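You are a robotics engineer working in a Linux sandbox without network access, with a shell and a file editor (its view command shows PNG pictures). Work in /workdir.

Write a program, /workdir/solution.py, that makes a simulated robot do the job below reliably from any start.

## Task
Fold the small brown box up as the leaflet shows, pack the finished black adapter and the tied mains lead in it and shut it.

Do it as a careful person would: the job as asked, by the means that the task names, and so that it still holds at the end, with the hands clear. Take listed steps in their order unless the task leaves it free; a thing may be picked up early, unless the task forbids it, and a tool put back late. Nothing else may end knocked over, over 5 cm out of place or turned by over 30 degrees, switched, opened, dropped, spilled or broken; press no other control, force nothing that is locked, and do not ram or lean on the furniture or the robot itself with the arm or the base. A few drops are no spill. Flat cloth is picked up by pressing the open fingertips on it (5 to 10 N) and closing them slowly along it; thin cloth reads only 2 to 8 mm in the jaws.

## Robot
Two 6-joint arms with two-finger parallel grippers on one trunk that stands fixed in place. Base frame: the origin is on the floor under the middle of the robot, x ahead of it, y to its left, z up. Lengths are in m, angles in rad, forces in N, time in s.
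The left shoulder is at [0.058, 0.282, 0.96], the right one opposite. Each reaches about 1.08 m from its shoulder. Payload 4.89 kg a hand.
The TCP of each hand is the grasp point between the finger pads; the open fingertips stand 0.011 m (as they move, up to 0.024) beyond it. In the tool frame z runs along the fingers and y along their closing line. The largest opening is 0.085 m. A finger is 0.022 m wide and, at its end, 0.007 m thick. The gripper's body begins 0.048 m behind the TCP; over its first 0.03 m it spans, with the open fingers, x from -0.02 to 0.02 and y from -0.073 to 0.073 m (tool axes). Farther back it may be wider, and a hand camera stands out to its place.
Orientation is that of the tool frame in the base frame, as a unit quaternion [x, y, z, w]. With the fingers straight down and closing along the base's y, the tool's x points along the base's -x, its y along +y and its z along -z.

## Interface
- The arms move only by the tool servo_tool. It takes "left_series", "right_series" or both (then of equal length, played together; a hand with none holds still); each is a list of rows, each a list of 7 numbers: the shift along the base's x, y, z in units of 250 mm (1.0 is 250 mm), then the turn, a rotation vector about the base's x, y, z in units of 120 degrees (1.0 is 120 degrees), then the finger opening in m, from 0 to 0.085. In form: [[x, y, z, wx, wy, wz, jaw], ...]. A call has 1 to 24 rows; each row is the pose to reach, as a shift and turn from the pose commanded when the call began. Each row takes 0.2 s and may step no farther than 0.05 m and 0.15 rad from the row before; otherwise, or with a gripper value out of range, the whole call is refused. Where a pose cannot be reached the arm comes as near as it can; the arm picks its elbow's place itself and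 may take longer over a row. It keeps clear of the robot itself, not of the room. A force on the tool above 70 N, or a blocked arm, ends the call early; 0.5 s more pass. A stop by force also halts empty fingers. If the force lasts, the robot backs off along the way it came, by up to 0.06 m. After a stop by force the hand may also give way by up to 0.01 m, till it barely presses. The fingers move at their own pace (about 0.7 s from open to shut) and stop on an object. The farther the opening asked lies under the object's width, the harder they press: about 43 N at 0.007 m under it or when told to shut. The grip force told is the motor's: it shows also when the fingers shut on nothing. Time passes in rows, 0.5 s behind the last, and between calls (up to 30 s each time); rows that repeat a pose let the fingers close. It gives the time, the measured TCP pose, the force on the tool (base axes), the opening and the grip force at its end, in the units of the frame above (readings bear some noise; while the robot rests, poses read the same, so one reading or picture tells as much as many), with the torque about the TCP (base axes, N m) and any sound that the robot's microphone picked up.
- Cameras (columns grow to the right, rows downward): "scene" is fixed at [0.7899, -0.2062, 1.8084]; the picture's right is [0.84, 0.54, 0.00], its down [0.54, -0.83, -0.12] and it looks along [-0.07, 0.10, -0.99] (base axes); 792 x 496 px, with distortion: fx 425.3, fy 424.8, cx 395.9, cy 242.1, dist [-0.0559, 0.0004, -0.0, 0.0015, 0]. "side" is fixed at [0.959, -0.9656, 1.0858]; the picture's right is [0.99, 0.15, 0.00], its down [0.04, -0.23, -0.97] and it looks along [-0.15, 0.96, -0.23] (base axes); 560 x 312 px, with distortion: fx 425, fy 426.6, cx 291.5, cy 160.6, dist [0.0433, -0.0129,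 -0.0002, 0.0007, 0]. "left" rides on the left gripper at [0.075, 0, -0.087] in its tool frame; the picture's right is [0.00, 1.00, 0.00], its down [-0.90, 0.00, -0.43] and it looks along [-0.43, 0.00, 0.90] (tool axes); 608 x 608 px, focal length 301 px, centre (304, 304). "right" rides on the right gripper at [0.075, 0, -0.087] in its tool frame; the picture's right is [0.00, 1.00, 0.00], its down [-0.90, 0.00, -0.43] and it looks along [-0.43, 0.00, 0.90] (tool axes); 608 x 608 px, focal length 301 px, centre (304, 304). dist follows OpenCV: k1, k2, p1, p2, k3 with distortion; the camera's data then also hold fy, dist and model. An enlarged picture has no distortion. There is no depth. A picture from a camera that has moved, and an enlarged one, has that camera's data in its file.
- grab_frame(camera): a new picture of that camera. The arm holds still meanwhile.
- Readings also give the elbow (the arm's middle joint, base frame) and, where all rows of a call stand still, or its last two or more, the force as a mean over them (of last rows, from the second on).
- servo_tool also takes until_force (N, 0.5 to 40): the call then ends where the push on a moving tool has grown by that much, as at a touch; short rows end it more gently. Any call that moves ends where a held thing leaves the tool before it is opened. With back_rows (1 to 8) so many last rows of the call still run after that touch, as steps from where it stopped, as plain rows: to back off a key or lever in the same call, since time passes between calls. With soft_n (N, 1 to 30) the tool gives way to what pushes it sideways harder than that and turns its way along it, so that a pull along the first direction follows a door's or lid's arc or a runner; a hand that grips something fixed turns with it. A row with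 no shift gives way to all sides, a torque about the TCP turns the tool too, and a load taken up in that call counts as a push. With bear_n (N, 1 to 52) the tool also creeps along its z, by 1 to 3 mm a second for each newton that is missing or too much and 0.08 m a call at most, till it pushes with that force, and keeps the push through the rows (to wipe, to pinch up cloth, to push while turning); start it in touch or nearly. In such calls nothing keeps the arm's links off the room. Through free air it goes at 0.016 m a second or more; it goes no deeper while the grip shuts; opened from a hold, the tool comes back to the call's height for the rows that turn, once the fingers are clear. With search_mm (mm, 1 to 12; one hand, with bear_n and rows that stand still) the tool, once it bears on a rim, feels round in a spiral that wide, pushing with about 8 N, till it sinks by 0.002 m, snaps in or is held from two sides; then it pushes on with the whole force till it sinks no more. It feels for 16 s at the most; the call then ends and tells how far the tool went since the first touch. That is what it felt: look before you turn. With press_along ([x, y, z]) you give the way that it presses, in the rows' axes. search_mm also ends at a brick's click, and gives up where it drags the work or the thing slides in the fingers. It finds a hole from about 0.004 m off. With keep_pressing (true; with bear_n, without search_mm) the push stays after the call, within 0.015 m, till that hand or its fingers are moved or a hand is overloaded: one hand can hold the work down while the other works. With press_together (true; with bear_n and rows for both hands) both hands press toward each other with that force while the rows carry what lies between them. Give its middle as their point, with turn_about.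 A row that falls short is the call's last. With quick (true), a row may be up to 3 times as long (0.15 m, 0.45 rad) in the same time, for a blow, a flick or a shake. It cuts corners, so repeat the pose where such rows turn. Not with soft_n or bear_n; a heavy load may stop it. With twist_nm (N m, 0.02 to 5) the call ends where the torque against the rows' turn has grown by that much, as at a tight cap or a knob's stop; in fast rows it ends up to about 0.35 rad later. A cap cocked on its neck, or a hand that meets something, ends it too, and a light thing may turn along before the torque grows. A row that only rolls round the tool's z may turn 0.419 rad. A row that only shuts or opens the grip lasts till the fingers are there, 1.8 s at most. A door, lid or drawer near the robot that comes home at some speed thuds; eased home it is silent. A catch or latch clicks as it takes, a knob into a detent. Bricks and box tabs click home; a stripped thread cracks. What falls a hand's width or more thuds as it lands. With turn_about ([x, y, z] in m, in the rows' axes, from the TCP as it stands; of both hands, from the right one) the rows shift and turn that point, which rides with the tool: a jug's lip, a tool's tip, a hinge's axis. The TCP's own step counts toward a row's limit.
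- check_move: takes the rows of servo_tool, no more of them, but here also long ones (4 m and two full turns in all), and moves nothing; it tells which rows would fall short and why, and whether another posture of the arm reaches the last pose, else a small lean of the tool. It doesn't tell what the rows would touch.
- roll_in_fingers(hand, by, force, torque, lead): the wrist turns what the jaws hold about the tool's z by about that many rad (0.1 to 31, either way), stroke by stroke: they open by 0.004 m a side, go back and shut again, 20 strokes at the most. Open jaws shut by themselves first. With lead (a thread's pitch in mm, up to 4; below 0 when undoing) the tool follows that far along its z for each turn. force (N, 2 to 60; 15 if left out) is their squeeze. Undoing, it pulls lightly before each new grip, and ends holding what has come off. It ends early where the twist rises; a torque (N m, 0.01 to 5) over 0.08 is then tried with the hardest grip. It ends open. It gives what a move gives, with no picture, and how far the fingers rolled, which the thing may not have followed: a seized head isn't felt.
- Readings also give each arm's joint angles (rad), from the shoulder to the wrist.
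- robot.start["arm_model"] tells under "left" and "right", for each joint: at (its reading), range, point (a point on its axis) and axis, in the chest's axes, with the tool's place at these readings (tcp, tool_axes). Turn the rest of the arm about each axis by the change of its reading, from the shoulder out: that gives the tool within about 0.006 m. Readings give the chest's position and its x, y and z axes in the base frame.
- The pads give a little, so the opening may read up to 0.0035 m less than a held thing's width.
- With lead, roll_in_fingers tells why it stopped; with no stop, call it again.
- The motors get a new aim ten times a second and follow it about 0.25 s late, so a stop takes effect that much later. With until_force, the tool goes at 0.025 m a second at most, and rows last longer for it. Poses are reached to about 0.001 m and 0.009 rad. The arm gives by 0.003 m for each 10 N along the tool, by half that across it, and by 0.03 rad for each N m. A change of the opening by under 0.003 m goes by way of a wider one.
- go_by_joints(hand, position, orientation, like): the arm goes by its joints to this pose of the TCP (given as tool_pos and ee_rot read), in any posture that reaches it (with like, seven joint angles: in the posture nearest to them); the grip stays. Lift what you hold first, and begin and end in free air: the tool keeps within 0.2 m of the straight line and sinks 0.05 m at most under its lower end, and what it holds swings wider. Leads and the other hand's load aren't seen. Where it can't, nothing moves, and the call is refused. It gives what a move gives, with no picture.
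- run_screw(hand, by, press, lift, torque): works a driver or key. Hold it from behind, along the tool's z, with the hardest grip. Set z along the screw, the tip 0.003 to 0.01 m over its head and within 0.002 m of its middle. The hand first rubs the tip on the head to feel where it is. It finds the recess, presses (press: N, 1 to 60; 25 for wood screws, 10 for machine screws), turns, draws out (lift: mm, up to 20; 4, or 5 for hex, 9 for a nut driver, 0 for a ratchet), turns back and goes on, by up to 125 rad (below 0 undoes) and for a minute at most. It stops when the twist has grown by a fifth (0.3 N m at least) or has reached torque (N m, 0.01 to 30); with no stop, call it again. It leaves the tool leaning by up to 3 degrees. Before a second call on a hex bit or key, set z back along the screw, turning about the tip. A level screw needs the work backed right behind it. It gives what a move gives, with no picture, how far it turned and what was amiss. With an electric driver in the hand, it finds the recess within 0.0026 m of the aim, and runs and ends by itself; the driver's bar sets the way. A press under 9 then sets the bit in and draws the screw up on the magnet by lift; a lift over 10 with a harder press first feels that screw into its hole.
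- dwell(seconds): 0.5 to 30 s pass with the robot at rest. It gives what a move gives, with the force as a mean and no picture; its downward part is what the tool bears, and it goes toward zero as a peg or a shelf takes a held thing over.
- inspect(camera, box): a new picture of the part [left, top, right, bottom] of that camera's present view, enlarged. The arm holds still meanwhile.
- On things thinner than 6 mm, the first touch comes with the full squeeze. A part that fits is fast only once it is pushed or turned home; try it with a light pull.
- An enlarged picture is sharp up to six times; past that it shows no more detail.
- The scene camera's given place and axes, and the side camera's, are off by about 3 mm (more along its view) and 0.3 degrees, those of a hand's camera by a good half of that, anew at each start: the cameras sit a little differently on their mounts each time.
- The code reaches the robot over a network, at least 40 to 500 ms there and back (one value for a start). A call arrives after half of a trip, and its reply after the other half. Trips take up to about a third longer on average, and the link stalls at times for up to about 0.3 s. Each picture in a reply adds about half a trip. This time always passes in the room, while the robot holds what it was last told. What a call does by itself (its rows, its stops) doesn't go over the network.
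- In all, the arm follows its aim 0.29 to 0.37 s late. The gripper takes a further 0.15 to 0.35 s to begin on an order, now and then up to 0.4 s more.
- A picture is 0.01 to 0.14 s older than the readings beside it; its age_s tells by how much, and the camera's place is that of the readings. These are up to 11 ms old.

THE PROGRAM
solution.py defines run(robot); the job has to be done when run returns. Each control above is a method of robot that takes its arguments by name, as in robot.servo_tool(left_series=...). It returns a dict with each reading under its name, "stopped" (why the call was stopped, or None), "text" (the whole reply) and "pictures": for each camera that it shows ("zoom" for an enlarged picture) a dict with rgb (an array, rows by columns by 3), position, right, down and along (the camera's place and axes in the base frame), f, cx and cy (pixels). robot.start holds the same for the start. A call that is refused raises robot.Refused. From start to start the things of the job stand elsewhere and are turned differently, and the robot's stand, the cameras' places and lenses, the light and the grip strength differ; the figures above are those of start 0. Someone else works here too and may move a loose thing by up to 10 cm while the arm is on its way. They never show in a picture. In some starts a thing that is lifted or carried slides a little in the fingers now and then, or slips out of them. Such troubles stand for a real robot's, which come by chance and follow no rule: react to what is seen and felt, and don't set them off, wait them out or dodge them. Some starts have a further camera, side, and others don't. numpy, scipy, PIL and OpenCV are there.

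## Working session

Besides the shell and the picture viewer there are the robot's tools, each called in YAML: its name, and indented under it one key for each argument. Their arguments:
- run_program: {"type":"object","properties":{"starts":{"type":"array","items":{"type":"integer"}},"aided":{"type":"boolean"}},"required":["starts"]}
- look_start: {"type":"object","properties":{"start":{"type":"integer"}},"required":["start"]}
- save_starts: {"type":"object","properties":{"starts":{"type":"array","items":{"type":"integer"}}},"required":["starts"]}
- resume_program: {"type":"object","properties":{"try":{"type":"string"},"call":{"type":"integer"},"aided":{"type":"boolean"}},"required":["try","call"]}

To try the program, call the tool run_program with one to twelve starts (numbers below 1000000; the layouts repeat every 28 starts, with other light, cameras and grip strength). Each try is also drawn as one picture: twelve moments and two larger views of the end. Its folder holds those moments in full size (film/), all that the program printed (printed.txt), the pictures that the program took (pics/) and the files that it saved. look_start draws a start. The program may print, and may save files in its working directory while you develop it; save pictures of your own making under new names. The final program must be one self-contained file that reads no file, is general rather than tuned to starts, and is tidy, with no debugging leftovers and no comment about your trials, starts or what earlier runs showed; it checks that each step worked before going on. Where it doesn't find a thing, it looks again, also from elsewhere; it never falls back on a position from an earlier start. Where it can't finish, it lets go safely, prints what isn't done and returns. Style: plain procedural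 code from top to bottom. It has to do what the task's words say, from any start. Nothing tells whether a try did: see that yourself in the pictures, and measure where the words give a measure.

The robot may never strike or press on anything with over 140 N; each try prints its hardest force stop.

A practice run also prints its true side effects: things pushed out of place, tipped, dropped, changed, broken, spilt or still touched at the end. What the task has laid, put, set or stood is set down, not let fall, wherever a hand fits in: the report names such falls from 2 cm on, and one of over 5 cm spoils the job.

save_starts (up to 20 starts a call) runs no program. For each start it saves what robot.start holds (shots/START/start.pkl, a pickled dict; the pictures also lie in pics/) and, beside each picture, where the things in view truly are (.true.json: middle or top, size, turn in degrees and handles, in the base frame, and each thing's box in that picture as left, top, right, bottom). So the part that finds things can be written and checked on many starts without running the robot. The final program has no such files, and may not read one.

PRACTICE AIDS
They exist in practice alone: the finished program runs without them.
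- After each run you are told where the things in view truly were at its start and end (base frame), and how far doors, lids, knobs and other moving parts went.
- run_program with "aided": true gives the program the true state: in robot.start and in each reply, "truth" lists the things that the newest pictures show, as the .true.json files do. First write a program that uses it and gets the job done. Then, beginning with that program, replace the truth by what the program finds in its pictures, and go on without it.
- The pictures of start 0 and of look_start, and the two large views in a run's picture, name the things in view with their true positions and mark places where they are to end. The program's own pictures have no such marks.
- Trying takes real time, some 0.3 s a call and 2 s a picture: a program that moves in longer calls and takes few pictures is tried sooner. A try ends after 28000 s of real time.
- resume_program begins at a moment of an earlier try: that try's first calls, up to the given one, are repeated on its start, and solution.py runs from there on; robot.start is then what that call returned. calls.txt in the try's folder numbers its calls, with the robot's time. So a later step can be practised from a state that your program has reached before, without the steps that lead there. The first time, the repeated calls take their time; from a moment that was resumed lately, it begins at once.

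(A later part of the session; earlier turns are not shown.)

run_program:
  starts: [0]
  aided: true

```text
start 0: the program ran to its end; ended at 1 s after 6 calls; force stops 0; side effects: none; picture: runs/003_start0/film.png
truly, at the start (base frame, m): small brown box middle [0.701, -0.053, 0.741], turned -113.0 degrees; finished black adapter middle [1.051, -0.259, 0.764], turned 167.0 degrees; small brown box inside top [0.702, -0.054, 0.742], turned -113.0 degrees; tied mains lead middle [0.632, 0.242, 0.754], turned 117.0 degrees; line lamp switch rocker middle [0.873, 0.307, 1.193], turned to 7.0 degrees (shut -7.0, open 7.0); small brown box left front ear middle [0.664, 0.086, 0.741], turned to -0.0 degrees (shut 90.0, open 0.0); leaflet middle [0.93, 0.113, 0.883], turned -44.0 degrees; small brown box left side middle [0.746, 0.052, 0.741], turned to -0.0 degrees (shut 90.0, open 0.0); small brown box left back ear middle [0.828, 0.016, 0.741], turned to 0.0 degrees (shut 90.0, open 0.0); small brown box right back ear middle [0.739, -0.193, 0.741], turned to 0.0 degrees (shut 90.0, open 0.0); small brown box inner wall middle [0.563, 0.006, 0.741], turned to -0.0 degrees (shut 90.0, open 0.0); small brown box wall top middle [0.59, -0.006, 0.741], turned to -0.0 degrees (shut 90.0, open 0.0); small brown box front wall middle [0.618, -0.018, 0.741], turned to -0.0 degrees (shut 90.0, open 0.0); small brown box right lid wing middle [0.826, -0.219, 0.741], turned to 0.0 degrees (shut 90.0, open 0.0); small brown box right side middle [0.656, -0.158, 0.741], turned to -0.0 degrees (shut 90.0, open 0.0); small brown box right front ear middle [0.575, -0.123, 0.741], turned to -0.0 degrees (shut 90.0, open 0.0)
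truly, at the end (base frame, m): small brown box middle [0.701, -0.053, 0.741], turned -113.0 degrees; finished black adapter middle [1.051, -0.259, 0.764], turned 167.0 degrees; small brown box inside top [0.702, -0.054, 0.742], turned -113.0 degrees; tied mains lead middle [0.632, 0.242, 0.754], turned 117.0 degrees; line lamp switch rocker middle [0.873, 0.307, 1.193], turned to 7.0 degrees (shut -7.0, open 7.0); small brown box left front ear middle [0.664, 0.086, 0.741], turned to -0.0 degrees (shut 90.0, open 0.0); leaflet middle [0.93, 0.113, 0.883], turned -44.0 degrees; small brown box left side middle [0.746, 0.052, 0.741], turned to -0.0 degrees (shut 90.0, open 0.0); small brown box left back ear middle [0.828, 0.016, 0.741], turned to 0.0 degrees (shut 90.0, open 0.0); small brown box right back ear middle [0.739, -0.193, 0.741], turned to 0.0 degrees (shut 90.0, open 0.0); small brown box inner wall middle [0.563, 0.006, 0.741], turned to -0.0 degrees (shut 90.0, open 0.0); small brown box wall top middle [0.59, -0.006, 0.741], turned to -0.0 degrees (shut 90.0, open 0.0); small brown box front wall middle [0.618, -0.018, 0.741], turned to -0.0 degrees (shut 90.0, open 0.0); small brown box right lid wing middle [0.826, -0.219, 0.741], turned to 0.0 degrees (shut 90.0, open 0.0); small brown box right side middle [0.656, -0.158, 0.741], turned to -0.0 degrees (shut 90.0, open 0.0); small brown box right front ear middle [0.575, -0.123, 0.741], turned to -0.0 degrees (shut 90.0, open 0.0)
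truly, parts that move: line lamp switch rocker turns from -7 (shut) to 7 (open) degrees: 7 at the start, 7 to 7 on the way, 7 at the end; small brown box left front ear turns from 90 (shut) to 0 (open) degrees: -0 at the start, -0 to -0 on the way, -0 at the end; small brown box left side turns from 90 (shut) to 0 (open) degrees: -0 at the start, -0 to -0 on the way, -0 at the end; small brown box left back ear turns from 90 (shut) to 0 (open) degrees: 0 at the start, 0 to 0 on the way, 0 at the end; small brown box right back ear turns from 90 (shut) to 0 (open) degrees: 0 at the start, 0 to 0 on the way, 0 at the end; small brown box inner wall turns from 90 (shut) to 0 (open) degrees: -0 at the start, -0 to -0 on the way, -0 at the end; small brown box wall top turns from 90 (shut) to 0 (open) degrees: -0 at the start, -0 to -0 on the way, -0 at the end; small brown box front wall turns from 90 (shut) to 0 (open) degrees: -0 at the start, -0 to -0 on the way, -0 at the end
'name': 'line lamp switch rocker', 'centre': [0.873, 0.307, 1.193], 'handles': [[0.874, 0.308, 1.173]], 'moves': 'turns', 'axis': [0.71, -0.71, 0.0], 'pivot': [0.874, 0.308, 1.193], 'now': 7.0, 'shut_open': [-7.0, 7.0]}, {'name': 'small brown box left front ear', 'centre': [0.664, 0.086, 0.741], 'handles': [[0.639, 0.085, 0.741]], 'moves': 'turns', 'axis': [0.39, 0.92, 0.0], 'pivot': [0.691, 0.076, 0.741], 'now': -0.0, 'shut_open': [90.0, 0.0]}, {'name': 'leaflet', 'centre': [0.93, 0.113, 0.883], 'size': [0.42, 0.145, 0.287], 'yaw': -44.0, 'tilt': 0, 'foot_top_z': [0.74, 1.027]}, {'name': 'small brown box left side', 'centre': [0.746, 0.052, 0.741], 'moves': 'turns', 'axis': [0.92, -0.39, 0.0], 'pivot': [0.735, 0.026, 0.741], 'now': -0.0, 'shut_open': [90.0, 0.0]}, {'name': 'small brown box left back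 ear', 'centre': [0.828, 0.016, 0.741], 'handles': [[0.844, -0.003, 0.741]], 'moves': 'turns', 'axis': [-0.39, -0.92, 0.0], 'pivot': [0.801, 0.029, 0.741], 'now': 0.0, 'shut_open': [90.0, 0.0]}, {'name': 'small brown box right back ear', 'centre': [0.739, -0.193, 0.741], 'handles': [[0.761, -0.198, 0.741]], 'moves': 'turns', 'axis': [-0.39, -0.92, 0.0], 'pivot': [0.711, -0.182, 0.741], 'now': 0.0, 'shut_open': [90.0, 0.0]}, {'name': 'small brown box inner wall', 'centre': [0.563, 0.006, 0.741], 'handles': [[0.545, 0.014, 0.741]], 'moves': 'turns', 'axis': [0.39, 0.92, 0.0], 'pivot': [0.588, -0.005, 0.741], 'now': -0.0, 'shut_open': [90.0, 0.0]}, {'name': 'small brown box wall top', 'centre': [0.59, -0.006, 0.741], 'moves': 'turns', 'axis': [0.39, 0.92, 0.0], 'pivot': [0.593, -0.007, 0.741], 'now': -0.0, 'shut_open': [90.0, 0.0]}, {'name': 'small brown box front wall', 'centre': [0.618, -0.018, 0.741], 'moves': 'turns', 'axis': [0.39, 0.92, 0.0], 'pivot': [0.644, -0.029, 0.741], 'now': -0.0, 'shut_open': [90.0, 0.0]}, {'name': 'small brown box right lid wing', 'centre': [0.826, -0.219, 0.741], 'handles': [[0.831, -0.243, 0.741]], 'moves': 'turns', 'axis': [-0.92, 0.39, 0.0], 'pivot': [0.832, -0.199, 0.741], 'now': 0.0, 'shut_open': [90.0, 0.0]}, {'name': 'small brown box right side', 'centre': [0.656, -0.158, 0.741], 'moves': 'turns', 'axis': [-0.92, 0.39, 0.0], 'pivot': [0.668, -0.132, 0.741], 'now': -0.0, 'shut_open': [90.0, 0.0]}, {'name': 'small brown box right front ear', 'centre': [0.575, -0.123, 0.741], 'handles': [[0.556, -0.11, 0.741]], 'moves': 'turns', 'axis': [0.39, 0.92, 0.0], 'pivot': [0.601, -0.135, 0.741], 'now': -0.0, 'shut_open': [90.0, 0.0]}]
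```

```bash
cd /workdir; ls -R runs/003_start0; cat runs/003_start0/calls.txt; head -c 1500 runs/003_start0/printed.txt; python3 -c "
import cv2,glob
for f in sorted(glob.glob('runs/003_start0/pics/*.png')): print(f,cv2.imread(f).shape)"
```

```text
runs/003_start0:
calls.txt
film
film.png
pics
printed.txt
solution.py

runs/003_start0/film:
00_0s.png
01_0s.png
02_0s.png
03_0s.png
04_0s.png
05_0s.png
06_1s.png
07_1s.png
08_1s.png
09_1s.png
10_1s.png
11_1s.png

runs/003_start0/pics:
000_left.json
000_left.png
000_right.json
000_right.png
000_scene.json
000_scene.png
000_side.json
000_side.png
001_zoom.json
001_zoom.png
002_zoom.json
002_zoom.png
003_zoom.json
003_zoom.png
004_zoom.json
004_zoom.png
005_zoom.json
005_zoom.png
006_zoom.json
006_zoom.png
1 0.1 s inspect
2 0.3 s inspect
3 0.5 s inspect
4 0.6 s inspect
5 0.8 s inspect
6 1.0 s inspect
2.24 times; it has an f, cx and cy of its own
{'position': array([ 0.959 , -0.9656,  1.0858]), 'right': array([0.9879, 0.1549, 0.    ]), 'down': array([ 0.0354, -0.2256, -0.9736]), 'along': array([-0.1508,  0.9618, -0.2283]), 'f': 952.0, 'cx': 138.6, 'cy': 201.6, 'age_s': 0.075}
[{'name': 'small brown box', 'centre': [0.701, -0.053, 0.741], 'size': [0.172, 0.124, 0.002], 'yaw': -113.0, 'tilt': 0, 'foot_top_z': [0.74, 0.742]}, {'name': 'finished black adapter', 'centre': [1.051, -0.259, 0.764], 'size': [0.058, 0.127, 0.047], 'yaw': 167.0, 'tilt': 0, 'foot_top_z': [0.74, 0.787]}, {'name': 'small brown box inside', 'top': [0.702, -0.054, 0.742], 'size': [0.146, 0.091], 'yaw': -113.0}, {'name': 'tied mains lead', 'centre': [0.632, 0.242, 0.754], 'size': [0.122, 0.028, 0.028], 'yaw': 117.0, 'tilt': 0, 'foot_top_z': [0.74, 0.768]}, {'name': 'line lamp switch rocker', 'centre': [0.873, 0.307, 1.193], 'handles': [[0.874, 0.308, 1.173]],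 'moves': 'turns', 'axis': [0.71, -0.71, 0.0], 'pivot': [0.874, 0.308, 1.193], 'now': 7.0, 'shut_open': [-7.0, 7.0]}, {'name': 'small brown box left front ear', 'centre': [0.664, 0.086, 0.741], 'handles': [[0.639, 0.085, 0.741]], 'moves': 'turns', 'axis': [0.39, 0.92, 0.0], 'pivot': [0.691, 0.076, 0.741], 'now': -0.0, 'shut_open': [90.0, 0.0]}, {'name': 'leaflet', 'centre': [0.93, 0.113, 0.883], 'size': [0.42, 0.145, 0.287], 'yaw': -44.0, 'tilt': 0, 'foot_top_z': [0.74, 1.027]}, {'name': 'small brown box left side', 'centre': [0.746, 0.052, 0.741], 'moruns/003_start0/pics/000_left.png (608, 608, 3)
runs/003_start0/pics/000_right.png (608, 608, 3)
runs/003_start0/pics/000_scene.png (496, 792, 3)
runs/003_start0/pics/000_side.png (312, 560, 3)
runs/003_start0/pics/001_zoom.png (312, 560, 3)
runs/003_start0/pics/002_zoom.png (312, 560, 3)
runs/003_start0/pics/003_zoom.png (312, 560, 3)
runs/003_start0/pics/004_zoom.png (498, 792, 3)
runs/003_start0/pics/005_zoom.png (498, 792, 3)
runs/003_start0/pics/006_zoom.png (608, 608, 3)
```

```bash
cd /workdir; cat > solution.py <<'E'
import numpy as np
from scipy.spatial.transform import Rotation as R
def run(robot):
    s=robot.start
    # start 14: leaflet at 0.786,0.003,0.883 facing -x
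    p=np.array(s['right_tool_pos']); tgt=np.array([0.53,0.0,0.93])
    n=12
    rv=np.array([0,-np.radians(48),0])
    rows=[list((tgt-p)*(i+1)/n/0.25)+list(rv*(i+1)/n/np.radians(120))+[0.085] for i in range(n)]
    r=robot.servo_tool(right_series=rows); print(r['text']); print(r.keys(), r['pictures'].keys())
    r=robot.grab_frame(camera='right'); print(r['text'], r.keys())
    for y in (150,250,350):
        for x in (90,190,290,390):
            robot.inspect(camera='right', box=[x,y,x+130,y+130])
E
```

```text
(no output)
```

run_program:
  starts: [14]

```text
start 14: the program ran to its end; ended at 6 s after 14 calls; force stops 0; side effects: none; picture: runs/004_start14/film.png
truly, at the start (base frame, m): small brown box middle [0.5, -0.029, 0.741], turned -3.0 degrees; finished black adapter middle [0.645, -0.331, 0.764], turned 110.0 degrees; small brown box inside top [0.5, -0.028, 0.742], turned -3.0 degrees; tied mains lead middle [0.649, 0.309, 0.754], turned 113.0 degrees; small brown box right lid wing middle [0.612, 0.146, 0.741], turned to 0.0 degrees (shut 90.0, open 0.0); small brown box lid flap middle [0.512, 0.23, 0.741], turned to -0.0 degrees (shut 90.0, open 0.0); leaflet middle [0.786, 0.003, 0.883], turned -91.0 degrees; small brown box lid middle [0.508, 0.148, 0.741], turned to -0.0 degrees (shut 90.0, open 0.0); small brown box right back ear middle [0.618, 0.055, 0.741], turned to 0.0 degrees (shut 90.0, open 0.0); white adapter cover middle [0.668, -0.56, 0.749], turned 1.0 degrees; white adapter cover middle [0.574, -0.568, 0.749], turned -2.0 degrees; small brown box inner wall middle [0.493, -0.179, 0.741], turned to -0.0 degrees (shut 90.0, open 0.0); small brown box back wall middle [0.504, 0.061, 0.741], turned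 to -0.0 degrees (shut 90.0, open 0.0); small brown box right front ear middle [0.609, -0.123, 0.741], turned to -0.0 degrees (shut 90.0, open 0.0); small brown box wall top middle [0.494, -0.149, 0.741], turned to -0.0 degrees (shut 90.0, open 0.0); white adapter cover middle [0.48, -0.562, 0.749], turned 3.0 degrees
truly, at the end (base frame, m): small brown box middle [0.5, -0.029, 0.741], turned -3.0 degrees; finished black adapter middle [0.645, -0.331, 0.764], turned 110.0 degrees; small brown box inside top [0.5, -0.028, 0.742], turned -3.0 degrees; tied mains lead middle [0.649, 0.309, 0.754], turned 113.0 degrees; small brown box back wall middle [0.504, 0.061, 0.741], turned to -0.0 degrees (shut 90.0, open 0.0); small brown box right side middle [0.614, -0.034, 0.741], turned to -0.0 degrees (shut 90.0, open 0.0); small brown box right back ear middle [0.618, 0.055, 0.741], turned to 0.0 degrees (shut 90.0, open 0.0); small brown box front wall middle [0.496, -0.119, 0.741], turned to -0.0 degrees (shut 90.0, open 0.0); small brown box left side middle [0.386, -0.024, 0.741], turned to -0.0 degrees (shut 90.0, open 0.0); small brown box right front ear middle [0.609, -0.123, 0.741], turned to -0.0 degrees (shut 90.0, open 0.0); small brown box lid middle [0.508, 0.148, 0.741], turned to -0.0 degrees (shut 90.0, open 0.0); small brown box left back ear middle [0.39, 0.065, 0.741], turned to 0.0 degrees (shut 90.0, open 0.0); small brown box wall top middle [0.494, -0.149, 0.741], turned to -0.0 degrees (shut 90.0, open 0.0); small brown box right lid wing middle [0.612, 0.146, 0.741], turned to 0.0 degrees (shut 90.0, open 0.0); small brown box inner wall middle [0.493, -0.179, 0.741], turned to -0.0 degrees (shut 90.0, open 0.0); leaflet middle [0.786, 0.003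, 0.883], turned -91.0 degrees
truly, parts that move: small brown box right lid wing turns from 90 (shut) to 0 (open) degrees: 0 at the start, 0 to 0 on the way, 0 at the end; small brown box lid flap turns from 90 (shut) to 0 (open) degrees: -0 at the start, -0 to -0 on the way, -0 at the end; small brown box lid turns from 90 (shut) to 0 (open) degrees: -0 at the start, -0 to -0 on the way, -0 at the end; small brown box right back ear turns from 90 (shut) to 0 (open) degrees: 0 at the start, 0 to 0 on the way, 0 at the end; small brown box inner wall turns from 90 (shut) to 0 (open) degrees: -0 at the start, -0 to -0 on the way, -0 at the end; small brown box back wall turns from 90 (shut) to 0 (open) degrees: -0 at the start, -0 to -0 on the way, -0 at the end; small brown box right front ear turns from 90 (shut) to 0 (open) degrees: -0 at the start, -0 to -0 on the way, -0 at the end; small brown box wall top turns from 90 (shut) to 0 (open) degrees: -0 at the start, -0 to -0 on the way, -0 at the end
t: 3.2
left_tool_pos: [0.7123, 0.2854, 0.9978]
left_ee_rot: [-0.001, 1.0, 0.0, 0.0]
left_contact_force: [0.1, -0.5, -0.2]
left_ft_torque: [0.0, 0.02, -0.03]
left_gripper_width: 0.0851
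left_gripper_force: 0.1
left_joint angles: [0.0, 0.426, 0.0, 1.422, 1.848, 1.571, 0.002]
left_elbow: [0.2331, 0.4144, 1.347]
right_tool_pos: [0.5279, 0.0006, 0.9309]
right_ee_rot: [0.001, 0.914, -0.001, 0.406]
right_contact_force: [0.3, 1.8, 0.9]
right_ft_torque: [0.01, -0.03, 0.0]
right_gripper_width: 0.0856
right_gripper_force: 0.0
right_joint angles: [0.705, 0.443, 0.0, 2.059, 3.203, 2.075, 0.52]
right_elbow: [0.1969, -0.296, 1.3429]
right joints allow a turn about the tool's z of: [2.443, -3.491]
chest position: [0.0001, 0.0001, 0.9599]
chest axes: [[1.0, 0.0, 0.0], [0.0, 1.0, -0.0001], [0.0, 0.0001, 1.0]]
dict_keys(['stopped', 'text', 't', 'left_tool_pos', 'left_ee_rot', 'left_contact_force', 'left_ft_torque', 'left_gripper_width', 'left_gripper_force', 'left_joint angles', 'left_elbow', 'right_tool_pos', 'right_ee_rot', 'right_contact_force', 'right_ft_torque', 'right_gripper_width', 'right_gripper_force', 'right_joint angles', 'right_elbow', "right joints allow a turn about the tool's z of", 'chest position', 'chest axes', 'pictures']) dict_keys([])
taken dict_keys(['stopped', 'text', 'taken', 'pictures'])
```

```bash
cd /workdir; ls runs/004_start14/pics | head -20
```

```text
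000_left.json
000_left.png
000_right.json
000_right.png
000_scene.json
000_scene.png
000_side.json
000_side.png
002_right.json
002_right.png
003_zoom.json
003_zoom.png
004_zoom.json
004_zoom.png
005_zoom.json
005_zoom.png
006_zoom.json
006_zoom.png
007_zoom.json
007_zoom.png
```

View /workdir/runs/004_start14/pics/001_right.png

```text
The path /workdir/runs/004_start14/pics/001_right.png does not exist. Please provide a valid path.
```

View /workdir/runs/004_start14/pics/002_right.png

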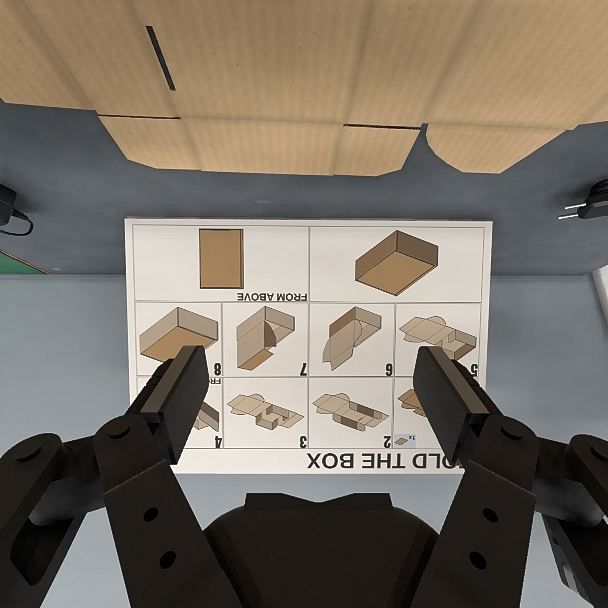

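```bash
cd /workdir; sed -i 's/np.radians(48)/np.radians(78)/; s/tgt=np.array(\[0.53,0.0,0.93\])/tgt=np.array([0.58,0.0,1.02])/; s/for y in (150,250,350)/for y in (100,200)/; s/for x in (90,190,290,390)/for x in (80,230,380)/; s/x+130,y+130/x+170,y+170/' solution.py; sed -i "s/print(r\['text'\]); print(r.keys(), r\['pictures'\].keys())/pass/" solution.py
```

```text
(no output)
```

run_program:
  starts: [14]

```text
start 14: the program ran to its end; ended at 5 s after 8 calls; force stops 0; side effects: none; picture: runs/005_start14/film.png
truly, at the start (base frame, m): small brown box middle [0.5, -0.029, 0.741], turned -3.0 degrees; finished black adapter middle [0.645, -0.331, 0.764], turned 110.0 degrees; small brown box inside top [0.5, -0.028, 0.742], turned -3.0 degrees; tied mains lead middle [0.649, 0.309, 0.754], turned 113.0 degrees; small brown box right lid wing middle [0.612, 0.146, 0.741], turned to 0.0 degrees (shut 90.0, open 0.0); small brown box lid flap middle [0.512, 0.23, 0.741], turned to -0.0 degrees (shut 90.0, open 0.0); leaflet middle [0.786, 0.003, 0.883], turned -91.0 degrees; small brown box lid middle [0.508, 0.148, 0.741], turned to -0.0 degrees (shut 90.0, open 0.0); small brown box right back ear middle [0.618, 0.055, 0.741], turned to 0.0 degrees (shut 90.0, open 0.0); white adapter cover middle [0.668, -0.56, 0.749], turned 1.0 degrees; white adapter cover middle [0.574, -0.568, 0.749], turned -2.0 degrees; small brown box inner wall middle [0.493, -0.179, 0.741], turned to -0.0 degrees (shut 90.0, open 0.0); small brown box back wall middle [0.504, 0.061, 0.741], turned to -0.0 degrees (shut 90.0, open 0.0); small brown box right front ear middle [0.609, -0.123, 0.741], turned to -0.0 degrees (shut 90.0, open 0.0);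 small brown box wall top middle [0.494, -0.149, 0.741], turned to -0.0 degrees (shut 90.0, open 0.0); white adapter cover middle [0.48, -0.562, 0.749], turned 3.0 degrees
truly, at the end (base frame, m): small brown box middle [0.5, -0.029, 0.741], turned -3.0 degrees; finished black adapter middle [0.645, -0.331, 0.764], turned 110.0 degrees; small brown box inside top [0.5, -0.028, 0.742], turned -3.0 degrees; tied mains lead middle [0.649, 0.309, 0.754], turned 113.0 degrees; leaflet middle [0.786, 0.003, 0.883], turned -91.0 degrees; small brown box right side middle [0.614, -0.034, 0.741], turned to -0.0 degrees (shut 90.0, open 0.0); small brown box right back ear middle [0.618, 0.055, 0.741], turned to 0.0 degrees (shut 90.0, open 0.0); small brown box back wall middle [0.504, 0.061, 0.741], turned to -0.0 degrees (shut 90.0, open 0.0); small brown box right front ear middle [0.609, -0.123, 0.741], turned to -0.0 degrees (shut 90.0, open 0.0); small brown box right lid wing middle [0.612, 0.146, 0.741], turned to 0.0 degrees (shut 90.0, open 0.0); small brown box front wall middle [0.496, -0.119, 0.741], turned to -0.0 degrees (shut 90.0, open 0.0); small brown box lid middle [0.508, 0.148, 0.741], turned to -0.0 degrees (shut 90.0, open 0.0); small brown box wall top middle [0.494, -0.149, 0.741], turned to -0.0 degrees (shut 90.0, open 0.0); small brown box lid flap middle [0.512, 0.23, 0.741], turned to -0.0 degrees (shut 90.0, open 0.0); small brown box left side middle [0.386, -0.024, 0.741], turned to -0.0 degrees (shut 90.0, open 0.0); small brown box inner wall middle [0.493, -0.179, 0.741], turned to -0.0 degrees (shut 90.0, open 0.0)
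truly, parts that move: small brown box right lid wing turns from 90 (shut) to 0 (open) degrees: 0 at the start, 0 to 0 on the way, 0 at the end; small brown box lid flap turns from 90 (shut) to 0 (open) degrees: -0 at the start, -0 to -0 on the way, -0 at the end; small brown box lid turns from 90 (shut) to 0 (open) degrees: -0 at the start, -0 to -0 on the way, -0 at the end; small brown box right back ear turns from 90 (shut) to 0 (open) degrees: 0 at the start, 0 to 0 on the way, 0 at the end; small brown box inner wall turns from 90 (shut) to 0 (open) degrees: -0 at the start, -0 to -0 on the way, -0 at the end; small brown box back wall turns from 90 (shut) to 0 (open) degrees: -0 at the start, -0 to -0 on the way, -0 at the end; small brown box right front ear turns from 90 (shut) to 0 (open) degrees: -0 at the start, -0 to -0 on the way, -0 at the end; small brown box wall top turns from 90 (shut) to 0 (open) degrees: -0 at the start, -0 to -0 on the way, -0 at the end
taken dict_keys(['stopped', 'text', 'taken', 'pictures'])
```

```bash
cd /workdir; python3 -c "
import cv2,json,glob,numpy as np
S=3.5
out=np.zeros((int(290*S),int(490*S),3),np.uint8)
for f in sorted(glob.glob('runs/005_start14/pics/*zoom.png')):
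    j=json.load(open(f[:-4]+'.json')); im=cv2.imread(f)
    k=301.4/j['f']*S
    M=np.array([[k,0,(304-70)*S-k*j['cx']],[0,k,(304-90)*S-k*j['cy']]])
    w=cv2.warpAffine(im,M,out.shape[1::-1]); m=cv2.warpAffine(np.ones(im.shape[:2],np.uint8)*255,M,out.shape[1::-1])==255
    out[m]=w[m]
cv2.imwrite('v/leaf.png',out[::-1,::-1])"
```

```text
(no output)
```

View /workdir/v/leaf.png

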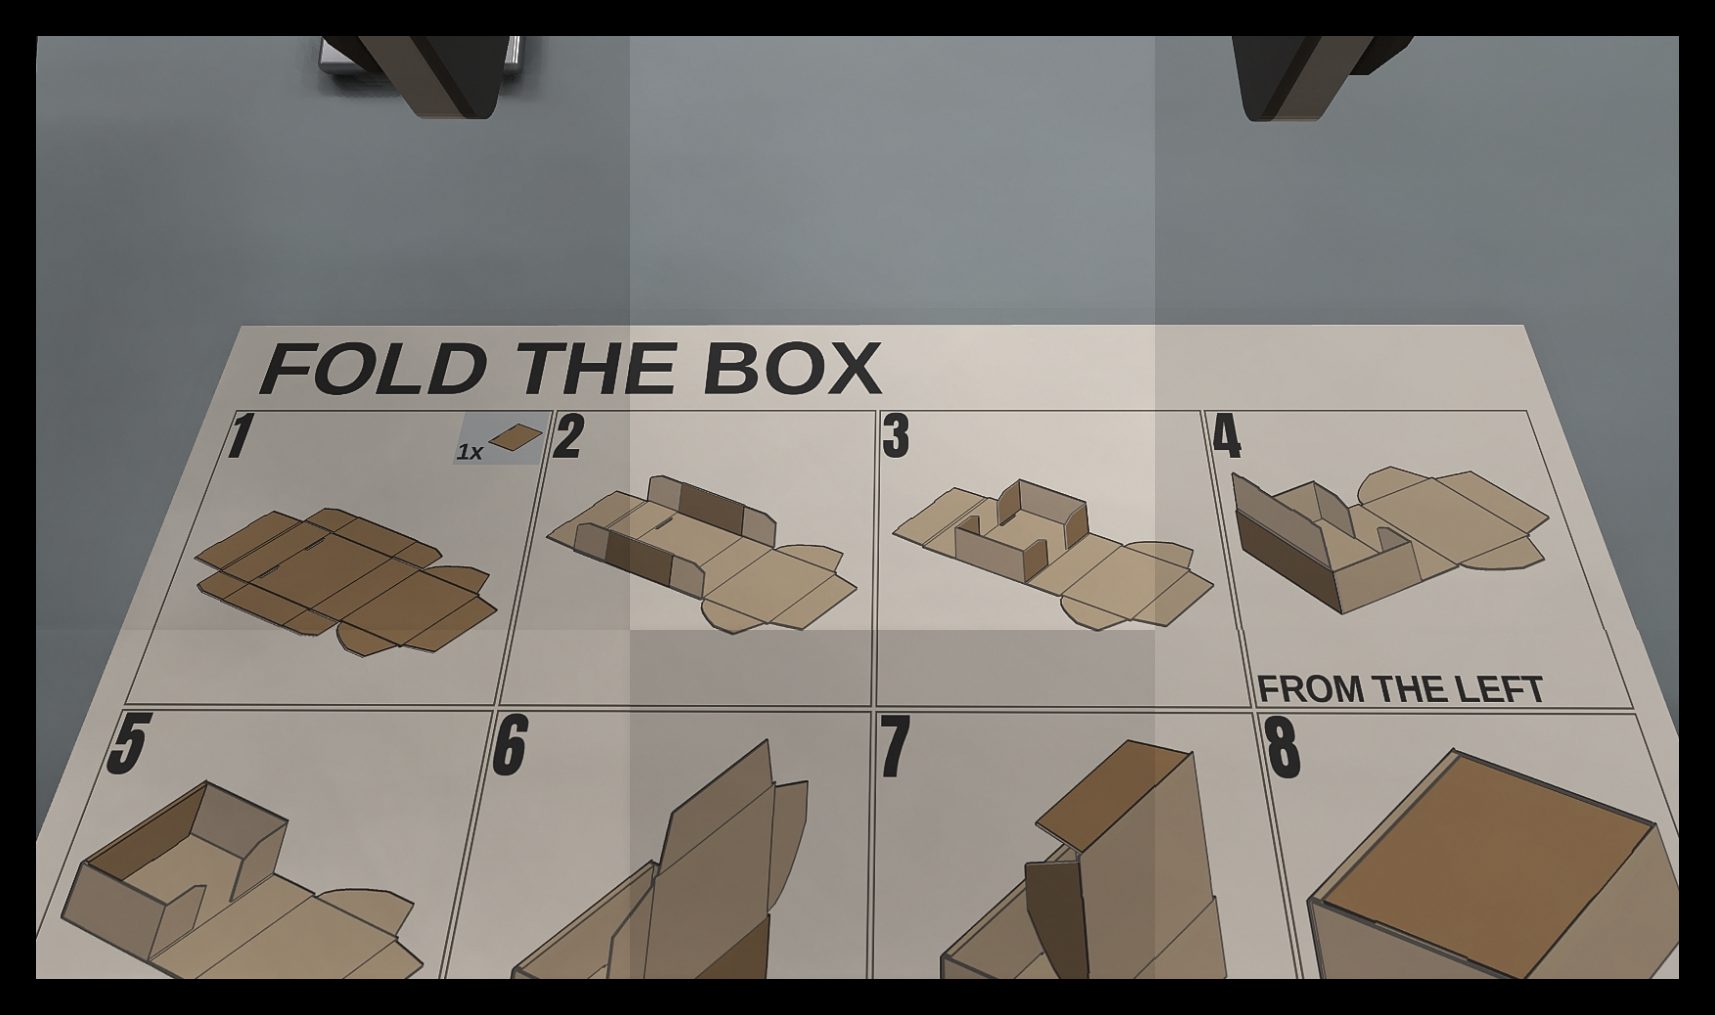

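```bash
cd /workdir; python3 -c "
import cv2,json,glob,numpy as np
S=4.2
out=np.zeros((int(170*S),int(380*S),3),np.uint8)
for f in sorted(glob.glob('runs/004_start14/pics/*zoom.png')):
    j=json.load(open(f[:-4]+'.json')); im=cv2.imread(f)
    k=301.4/j['f']*S
    M=np.array([[k,0,(304-120)*S-k*j['cx']],[0,k,(304-215)*S-k*j['cy']]])
    w=cv2.warpAffine(im,M,out.shape[1::-1]); m=cv2.warpAffine(np.ones(im.shape[:2],np.uint8)*255,M,out.shape[1::-1])==255
    out[m]=w[m]
cv2.imwrite('v/leaf2.png',out[::-1,::-1])
a=cv2.imread('runs/003_start0/pics/005_zoom.png')[:,100:700];b=cv2.imread('runs/003_start0/pics/006_zoom.png')[50:548]
cv2.imwrite('v/things.png',np.hstack([a,b]))"
```

```text
(no output)
```

View /workdir/v/leaf2.png

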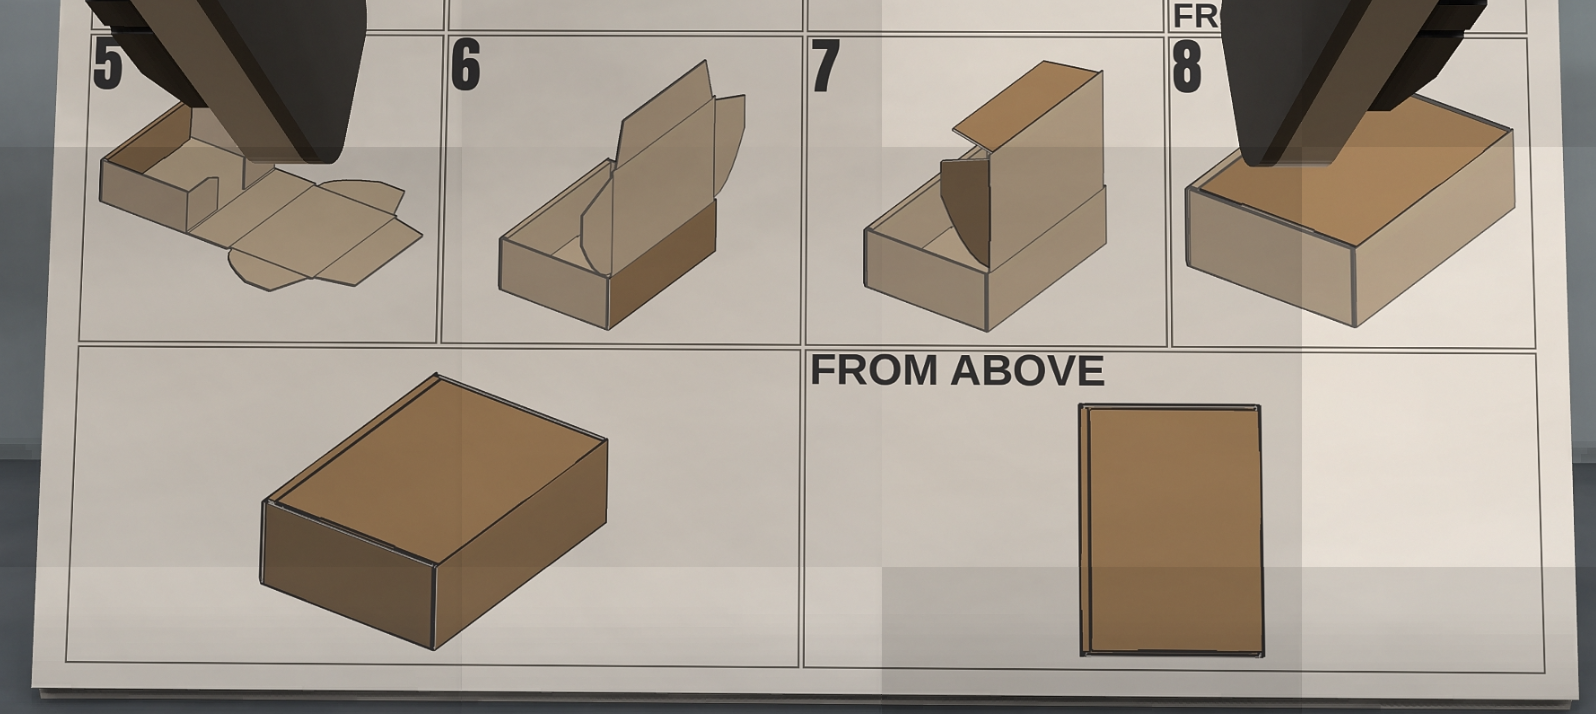

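View /workdir/v/things.png

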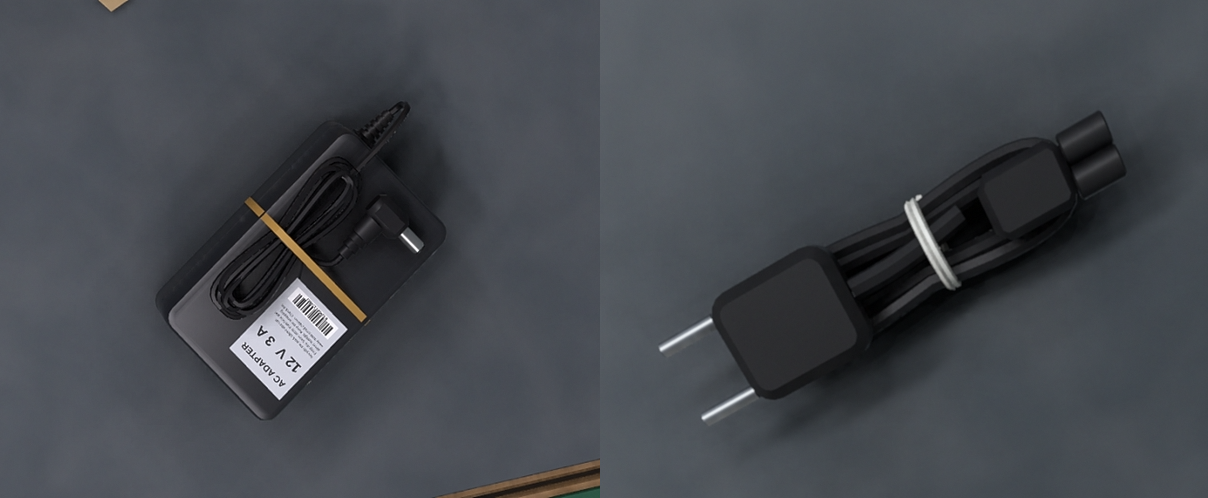

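```bash
cd /workdir; cat > geo.py <<'E'
import json,glob,numpy as np,cv2,collections
acc=collections.defaultdict(list); sizes=set()
for i in range(28):
    T={}
    for f in glob.glob(f'shots/{i}/pics/*.true.json'):
        for t in json.load(open(f))['things']: T[t['name']]=t
    b=T['small brown box']; c=np.array(b['centre'][:2]); 
    for n in T:
        if 'size' in T[n]: sizes.add((n,tuple(T[n]['size']),tuple(T[n].get('foot_top_z',[]))))
    # refine yaw from centre-line parts
    a=np.radians(b['yaw']); Rm=np.array([[np.cos(a),np.sin(a)],[-np.sin(a),np.cos(a)]])
    P=np.array([Rm@(np.array(T['small brown box '+n][k][:2])-c) for n in ['lid','lid flap','inner wall','wall top','front wall','back wall'] if 'small brown box '+n in T for k in ('centre','pivot')])
    if len(P): a-= (P[:,0]*P[:,1]).sum()/(P[:,1]**2).sum()
    Rm=np.array([[np.cos(a),np.sin(a)],[-np.sin(a),np.cos(a)]])
    for n,t in T.items():
        if n.startswith('small') and 'pivot' in t:
            acc[n].append(np.r_[Rm@(np.array(t['centre'][:2])-c),Rm@(np.array(t['pivot'][:2])-c),Rm@(np.array(t.get('handles',[t['centre']])[0][:2])-c)])
np.set_printoptions(precision=1,suppress=True)
for n,v in sorted(acc.items()): print(n,len(v),np.mean(v,0)*1000,np.std(v,0).max()*1000)
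print(sizes)
j=json.load(open('runs/003_start0/pics/004_zoom.json')); im=cv2.imread('runs/003_start0/pics/004_zoom.png')
S=3000
Y,X=np.meshgrid(np.arange(-0.2,0.3,1/S),np.arange(-0.16,0.16,1/S))
a=np.radians(-113)
P=np.stack([0.701+np.cos(a)*X-np.sin(a)*Y,-0.053+np.sin(a)*X+np.cos(a)*Y,0*X+0.7415],-1)-j['position']
u=P@j['right']/(P@j['along'])*j['f']+j['cx']; v=P@j['down']/(P@j['along'])*j['f']+j['cy']
cv2.imwrite('v/rect.png',cv2.remap(im,u.astype('f4'),v.astype('f4'),cv2.INTER_CUBIC))
E
python3 geo.py
```

```text
small brown box back wall 24 [ 0.  90.3 -0.1 62.3  0.  90.3] 0.42683293398828204
small brown box front wall 15 [ -0.2 -90.    0.  -62.   -0.2 -90. ] 0.4261153513030022
small brown box inner wall 14 [  -0.  -150.2   -0.1 -122.8    0.1 -170.1] 0.4530343746374497
small brown box left back ear 20 [-113.7   89.3 -114.5   59.8 -102.4  111.8] 0.39849665476422114
small brown box left front ear 25 [-113.8  -88.9 -114.6  -59.6 -102.5 -111.5] 0.4780619028633762
small brown box left lid wing 17 [-103.4  180.2  -82.5  177.3 -123.6  194.3] 0.400332588361717
small brown box left side 21 [-114.2    0.1  -85.9    0.1 -114.2    0.1] 0.39486578956952034
small brown box lid 27 [ -0.1 176.7   0.  118.2  -0.1 176.7] 0.4114973761109915
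small brown box lid flap 24 [ -0.1 259.2   0.  235.4   0.1 276.3] 0.42540078085609695
small brown box right back ear 25 [113.8  89.2 114.5  59.8 109.5 111.8] 0.4464982593312452
small brown box right front ear 8 [ 113.6  -88.9  114.5  -59.9  109.3 -111.6] 0.48302232144018836
small brown box right lid wing 28 [103.4 180.1  82.5 177.2 123.5 194.4] 0.47420274144148444
small brown box right side 15 [114.1  -0.1  86.1   0.1 114.1  -0.1] 0.5447284482415072
small brown box wall top 16 [  -0.1 -120.5   -0.1 -117.9   -0.1 -120.5] 0.4919778778583847
{('white coiled lead', (0.076, 0.04, 0.01), (0.74, 0.75)), ('tied mains lead', (0.122, 0.028, 0.028), (0.739, 0.771)), ('leaflet', (0.42, 0.145, 0.287), (0.74, 1.027)), ('small brown box inside', (0.146, 0.091), ()), ('finished black adapter', (0.058, 0.127, 0.047), (0.74, 0.787)), ('white adapter cover', (0.058, 0.104, 0.019), (0.74, 0.759)), ('small brown box', (0.172, 0.124, 0.002), (0.74, 0.742)), ('tied mains lead', (0.122, 0.028, 0.028), (0.74, 0.768))}
```

View /workdir/v/rect.png

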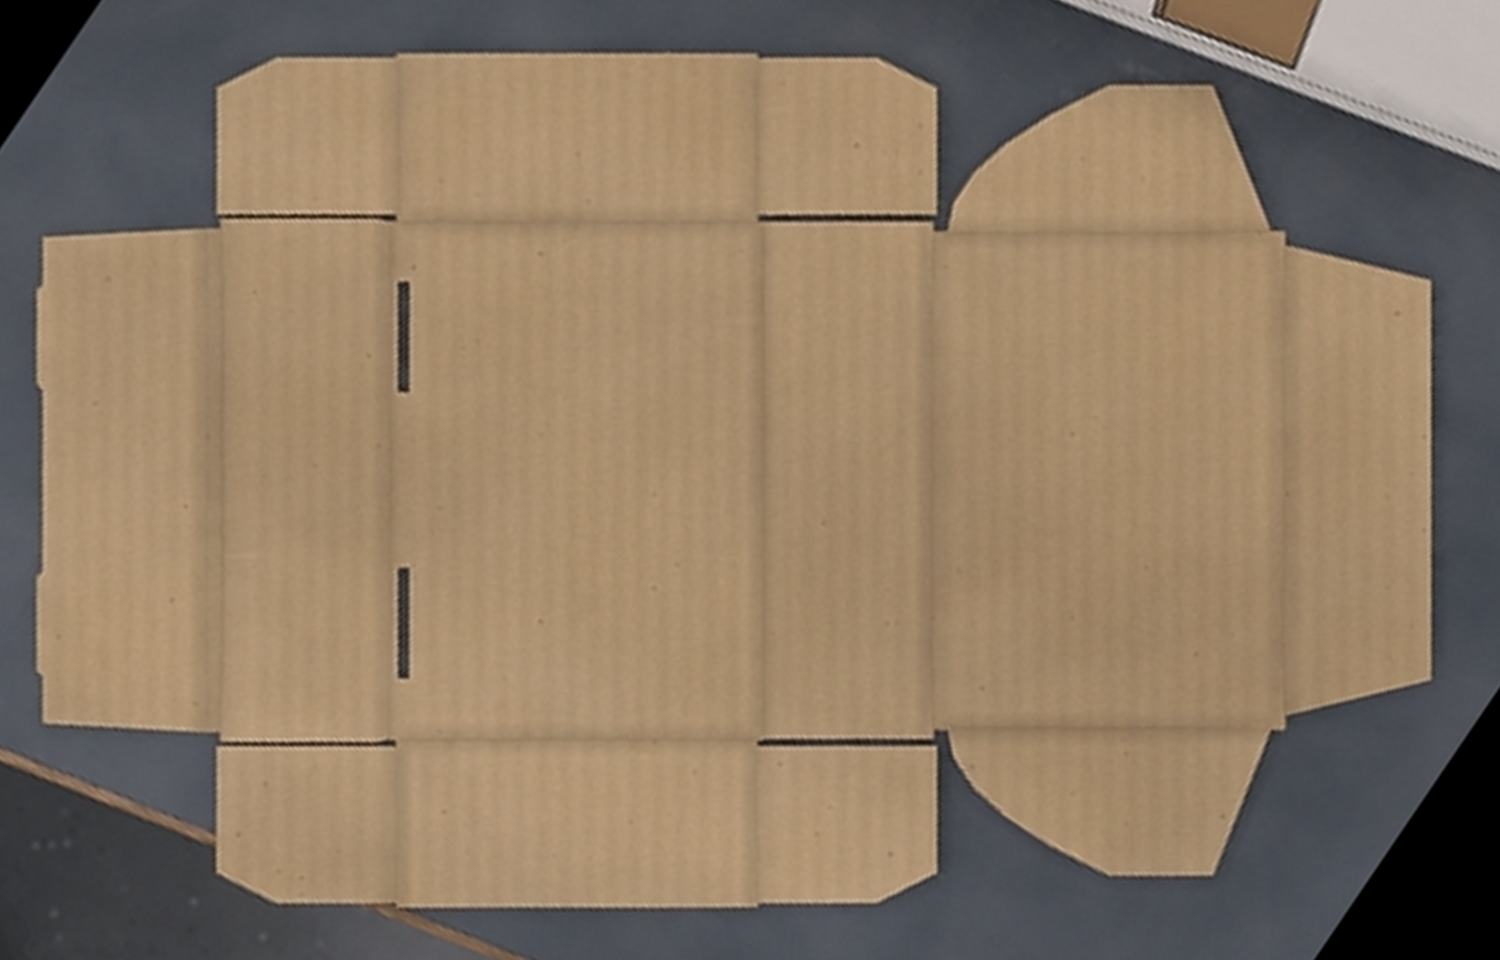

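```bash
cd /workdir; mkdir -p src; cat > src/devlib.py <<'E'
import numpy as np, cv2, pickle
from scipy.spatial.transform import Rotation as Rot
np.set_printoptions(precision=1,suppress=True,linewidth=200)
D=np.radians
class S: pass
def init(robot):
    S.robot=robot; S.last=robot.start; S.cmd={}
    for h in('left','right'): sync(h, S.last[h+'_gripper_width'])
    S.T={}
    upd(robot.start)
def upd(r):
    if 'truth' in r: S.T={t['name'].replace('small brown box ',''):t for t in r['truth']}
def boxframe():
    b=S.T['small brown box']; c=np.array(b['centre']); a=D(b['yaw'])
    M={'lid':(0,176.7),'lid flap':(0,259.2),'inner wall':(0,-150.2),'front wall':(0,-90),'back wall':(0,90.3)}
    A=[(0,0)];B=[c[:2]]
    for n,p in {'left side':(-86,0),'right side':(86,0),'back wall':(0,62.2),'front wall':(0,-62.2)}.items():
        if n in S.T: A.append(p);B.append(S.T[n]['pivot'][:2])
    for n,p in M.items():
        if n in S.T and S.T[n]['centre'][2]<0.743 and abs(S.T[n]['now'])<2: A.append(p);B.append(S.T[n]['centre'][:2])
    A=np.array(A)/1000;B=np.array(B)
    za=A@[1,1j];zb=B@[1,1j]
    if len(A)>2: a=np.angle(((zb-zb.mean())*np.conj(za-za.mean())).sum())
    o=zb.mean()-za.mean()*np.exp(1j*a)
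    S.O=np.array([o.real,o.imag,0.74]); S.R=Rot.from_euler('z',a)
    print('box',S.O*1000,round(np.degrees(a),2),'tilt',b['tilt'])
def meas(h): return np.array(S.last[h+'_tool_pos']),Rot.from_quat(S.last[h+'_ee_rot'])
def sync(h,jaw=None):
    p,r=meas(h); S.cmd[h]=(p,r,float(np.clip(S.cmd[h][2] if jaw is None else jaw,0,0.085)))
def ext(jaw): return 0.011+(np.sqrt(57.15**2-(jaw*500-4.9)**2)-43.0)/1000*0.93
def orient(cam,lean_dir=0,lean=0):
    r=Rot.from_euler('z',cam-180,degrees=True)*Rot.from_quat([0,1,0,0])
    return Rot.from_rotvec(D(lean)*np.array([-np.sin(D(lean_dir)),np.cos(D(lean_dir)),0]))*r
def P(x,y,z,o,jaw=0,at=(0,0,0)):
    """box-frame mm; fingertip centre (+at, tool mm) goes there"""
    r=S.R*o; jaw/=1000
    return (S.O+S.R.apply(np.array([x,y,z])/1000)-r.apply(np.array(at)/1000+[0,0,ext(jaw)]),r,jaw)
def PL(x,y,z,o,jaw=0):
    """z is that of the lowest tip corner"""
    m=o.as_matrix(); return P(x,y,z+abs(m[2,0])*11+abs(m[2,1])*(7+jaw/2),o,jaw)
def tip(h):
    p,r=meas(h); return S.R.inv().apply(p+r.apply([0,0,ext(S.last[h+'_gripper_width'])])-S.O)*1000
def force(h): return S.R.inv().apply(S.last[h+'_contact_force'])
def lerp(a,b,t): return (a[0]+(b[0]-a[0])*t,Rot.from_rotvec((b[1]*a[1].inv()).as_rotvec()*t)*a[1],a[2]+(b[2]-a[2])*t)
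def move(left=None,right=None,step=0.04,turn=0.14,hold=0,v=False,**kw):
    W={h:(w if isinstance(w,list) else [w]) for h,w in(('left',left),('right',right)) if w is not None}
    n=max(len(w) for w in W.values()); rows={h:[] for h in W}; cur={h:S.cmd[h] for h in W}
    for i in range(n):
        nx={h:W[h][min(i,len(W[h])-1)] for h in W}
        k=int(max(1,*[np.ceil(max(np.linalg.norm(nx[h][0]-cur[h][0])/step,(nx[h][1]*cur[h][1].inv()).magnitude()/turn)) for h in W]))
        for h in W: rows[h]+=[lerp(cur[h],nx[h],(j+1)/k)[:2]+(nx[h][2],) for j in range(k)]
        cur=nx
    for h in W: rows[h]+=[rows[h][-1]]*hold
    N=len(next(iter(rows.values())))
    for i in range(0,N,24):
        a={h+'_series':[[float(x) for x in np.r_[(p-S.cmd[h][0])/0.25,(r*S.cmd[h][1].inv()).as_rotvec()/D(120),j]] for p,r,j in rows[h][i:i+24]] for h in W}
        r=S.robot.servo_tool(**a,**kw); S.last=r; upd(r)
        for h in W: S.cmd[h]=rows[h][i:i+24][-1]
        ex=[l for l in r['text'].split('\n') if not l.startswith(('t:','left_','right_','chest','left joints','right joints'))]
        if ex: print('  !',' | '.join(ex)[:400])
        if r['stopped'] or 'bear_n' in kw or 'soft_n' in kw:
            for h in W: sync(h)
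            if r['stopped']: break
    if v:
        for h in W: print('  ',v,h[0],'tip',tip(h),'F',force(h),'jaw',r[h+'_gripper_width'],'err',(meas(h)[0]-S.cmd[h][0])*1000,angs())
    return r
AB={'left side':'LS','right side':'RS','left front ear':'LF','right front ear':'RF','left back ear':'LB','right back ear':'RB','front wall':'FW','wall top':'WT','inner wall':'IW','back wall':'BW','lid':'LID','left lid wing':'LW','right lid wing':'RW','lid flap':'FL'}
def angs(): return ' '.join(f"{a}={S.T[n]['now']:.0f}" for n,a in AB.items() if n in S.T and abs(S.T[n]['now'])>0.5)
def look(cam='scene'):
    r=S.robot.grab_frame(camera=cam); upd(r); return r['pictures'][cam]
def proj(c,p):
    d=np.asarray(p)-c['position']; z=d@c['along']; return np.stack([d@c['right']/z*c['f']+c['cx'],d@c['down']/z*c['f']+c['cy']],-1)
def zoom(cam,p=(0,0,30),rad=150):
    if not hasattr(S,'cams'): S.cams={}
    if cam not in S.cams or cam in('left','right'): S.cams[cam]=look(cam)
    c=S.cams[cam]; w=S.O+S.R.apply(np.array(p)/1000); u=proj(c,w); s=rad/1000*c['f']/((w-c['position'])@c['along'])
    H,Wd=c['rgb'].shape[:2]
    r=S.robot.inspect(camera=cam,box=[int(max(0,u[0]-s)),int(max(0,u[1]-s)),int(min(Wd,u[0]+s)),int(min(H,u[1]+s))]); upd(r); return r['pictures']['zoom']
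def dwell(s):
    r=S.robot.dwell(seconds=s); S.last=r; upd(r)
E
cat > mk.sh <<'E'
#!/bin/bash
cat src/devlib.py - > solution.py
E
chmod +x mk.sh; ./mk.sh <<'E'
def run(robot):
    init(robot); boxframe()
    o=orient(180)
    for jaw in (85,40,0):
        move(right=P(-110,-170,10,o,jaw),hold=2,v='above')
        dwell(1); print(tip('right'))
        r=move(right=P(-110,-170,-6,o,jaw),step=0.001,until_force=3,v='touch')
        move(right=S.cmd['right'],hold=3,v='stay')
    print(r['text'], r['stopped'])
    move(right=P(-110,-170,10,o,0),hold=2,v='above')
    # look at the right gripper with the left camera
    move(right=P(-50,-120,150,orient(180),0),left=P(-50,20,120,orient(90,90,60),85),hold=2,v='look')
    look('left')
    move(right=P(-50,-120,150,orient(180),60),hold=4); look('left')
    move(right=P(-50,-120,150,orient(270),0),hold=2); look('left')
    move(left=P(-50,60,280,orient(90,90,70),85),hold=2,v='look'); look('left')
    move(right=P(-50,-120,150,orient(180),0),hold=2); look('left')
    move(right=P(-50,-120,150,orient(180),85),hold=4); look('left')
E
```

```text
(no output)
```

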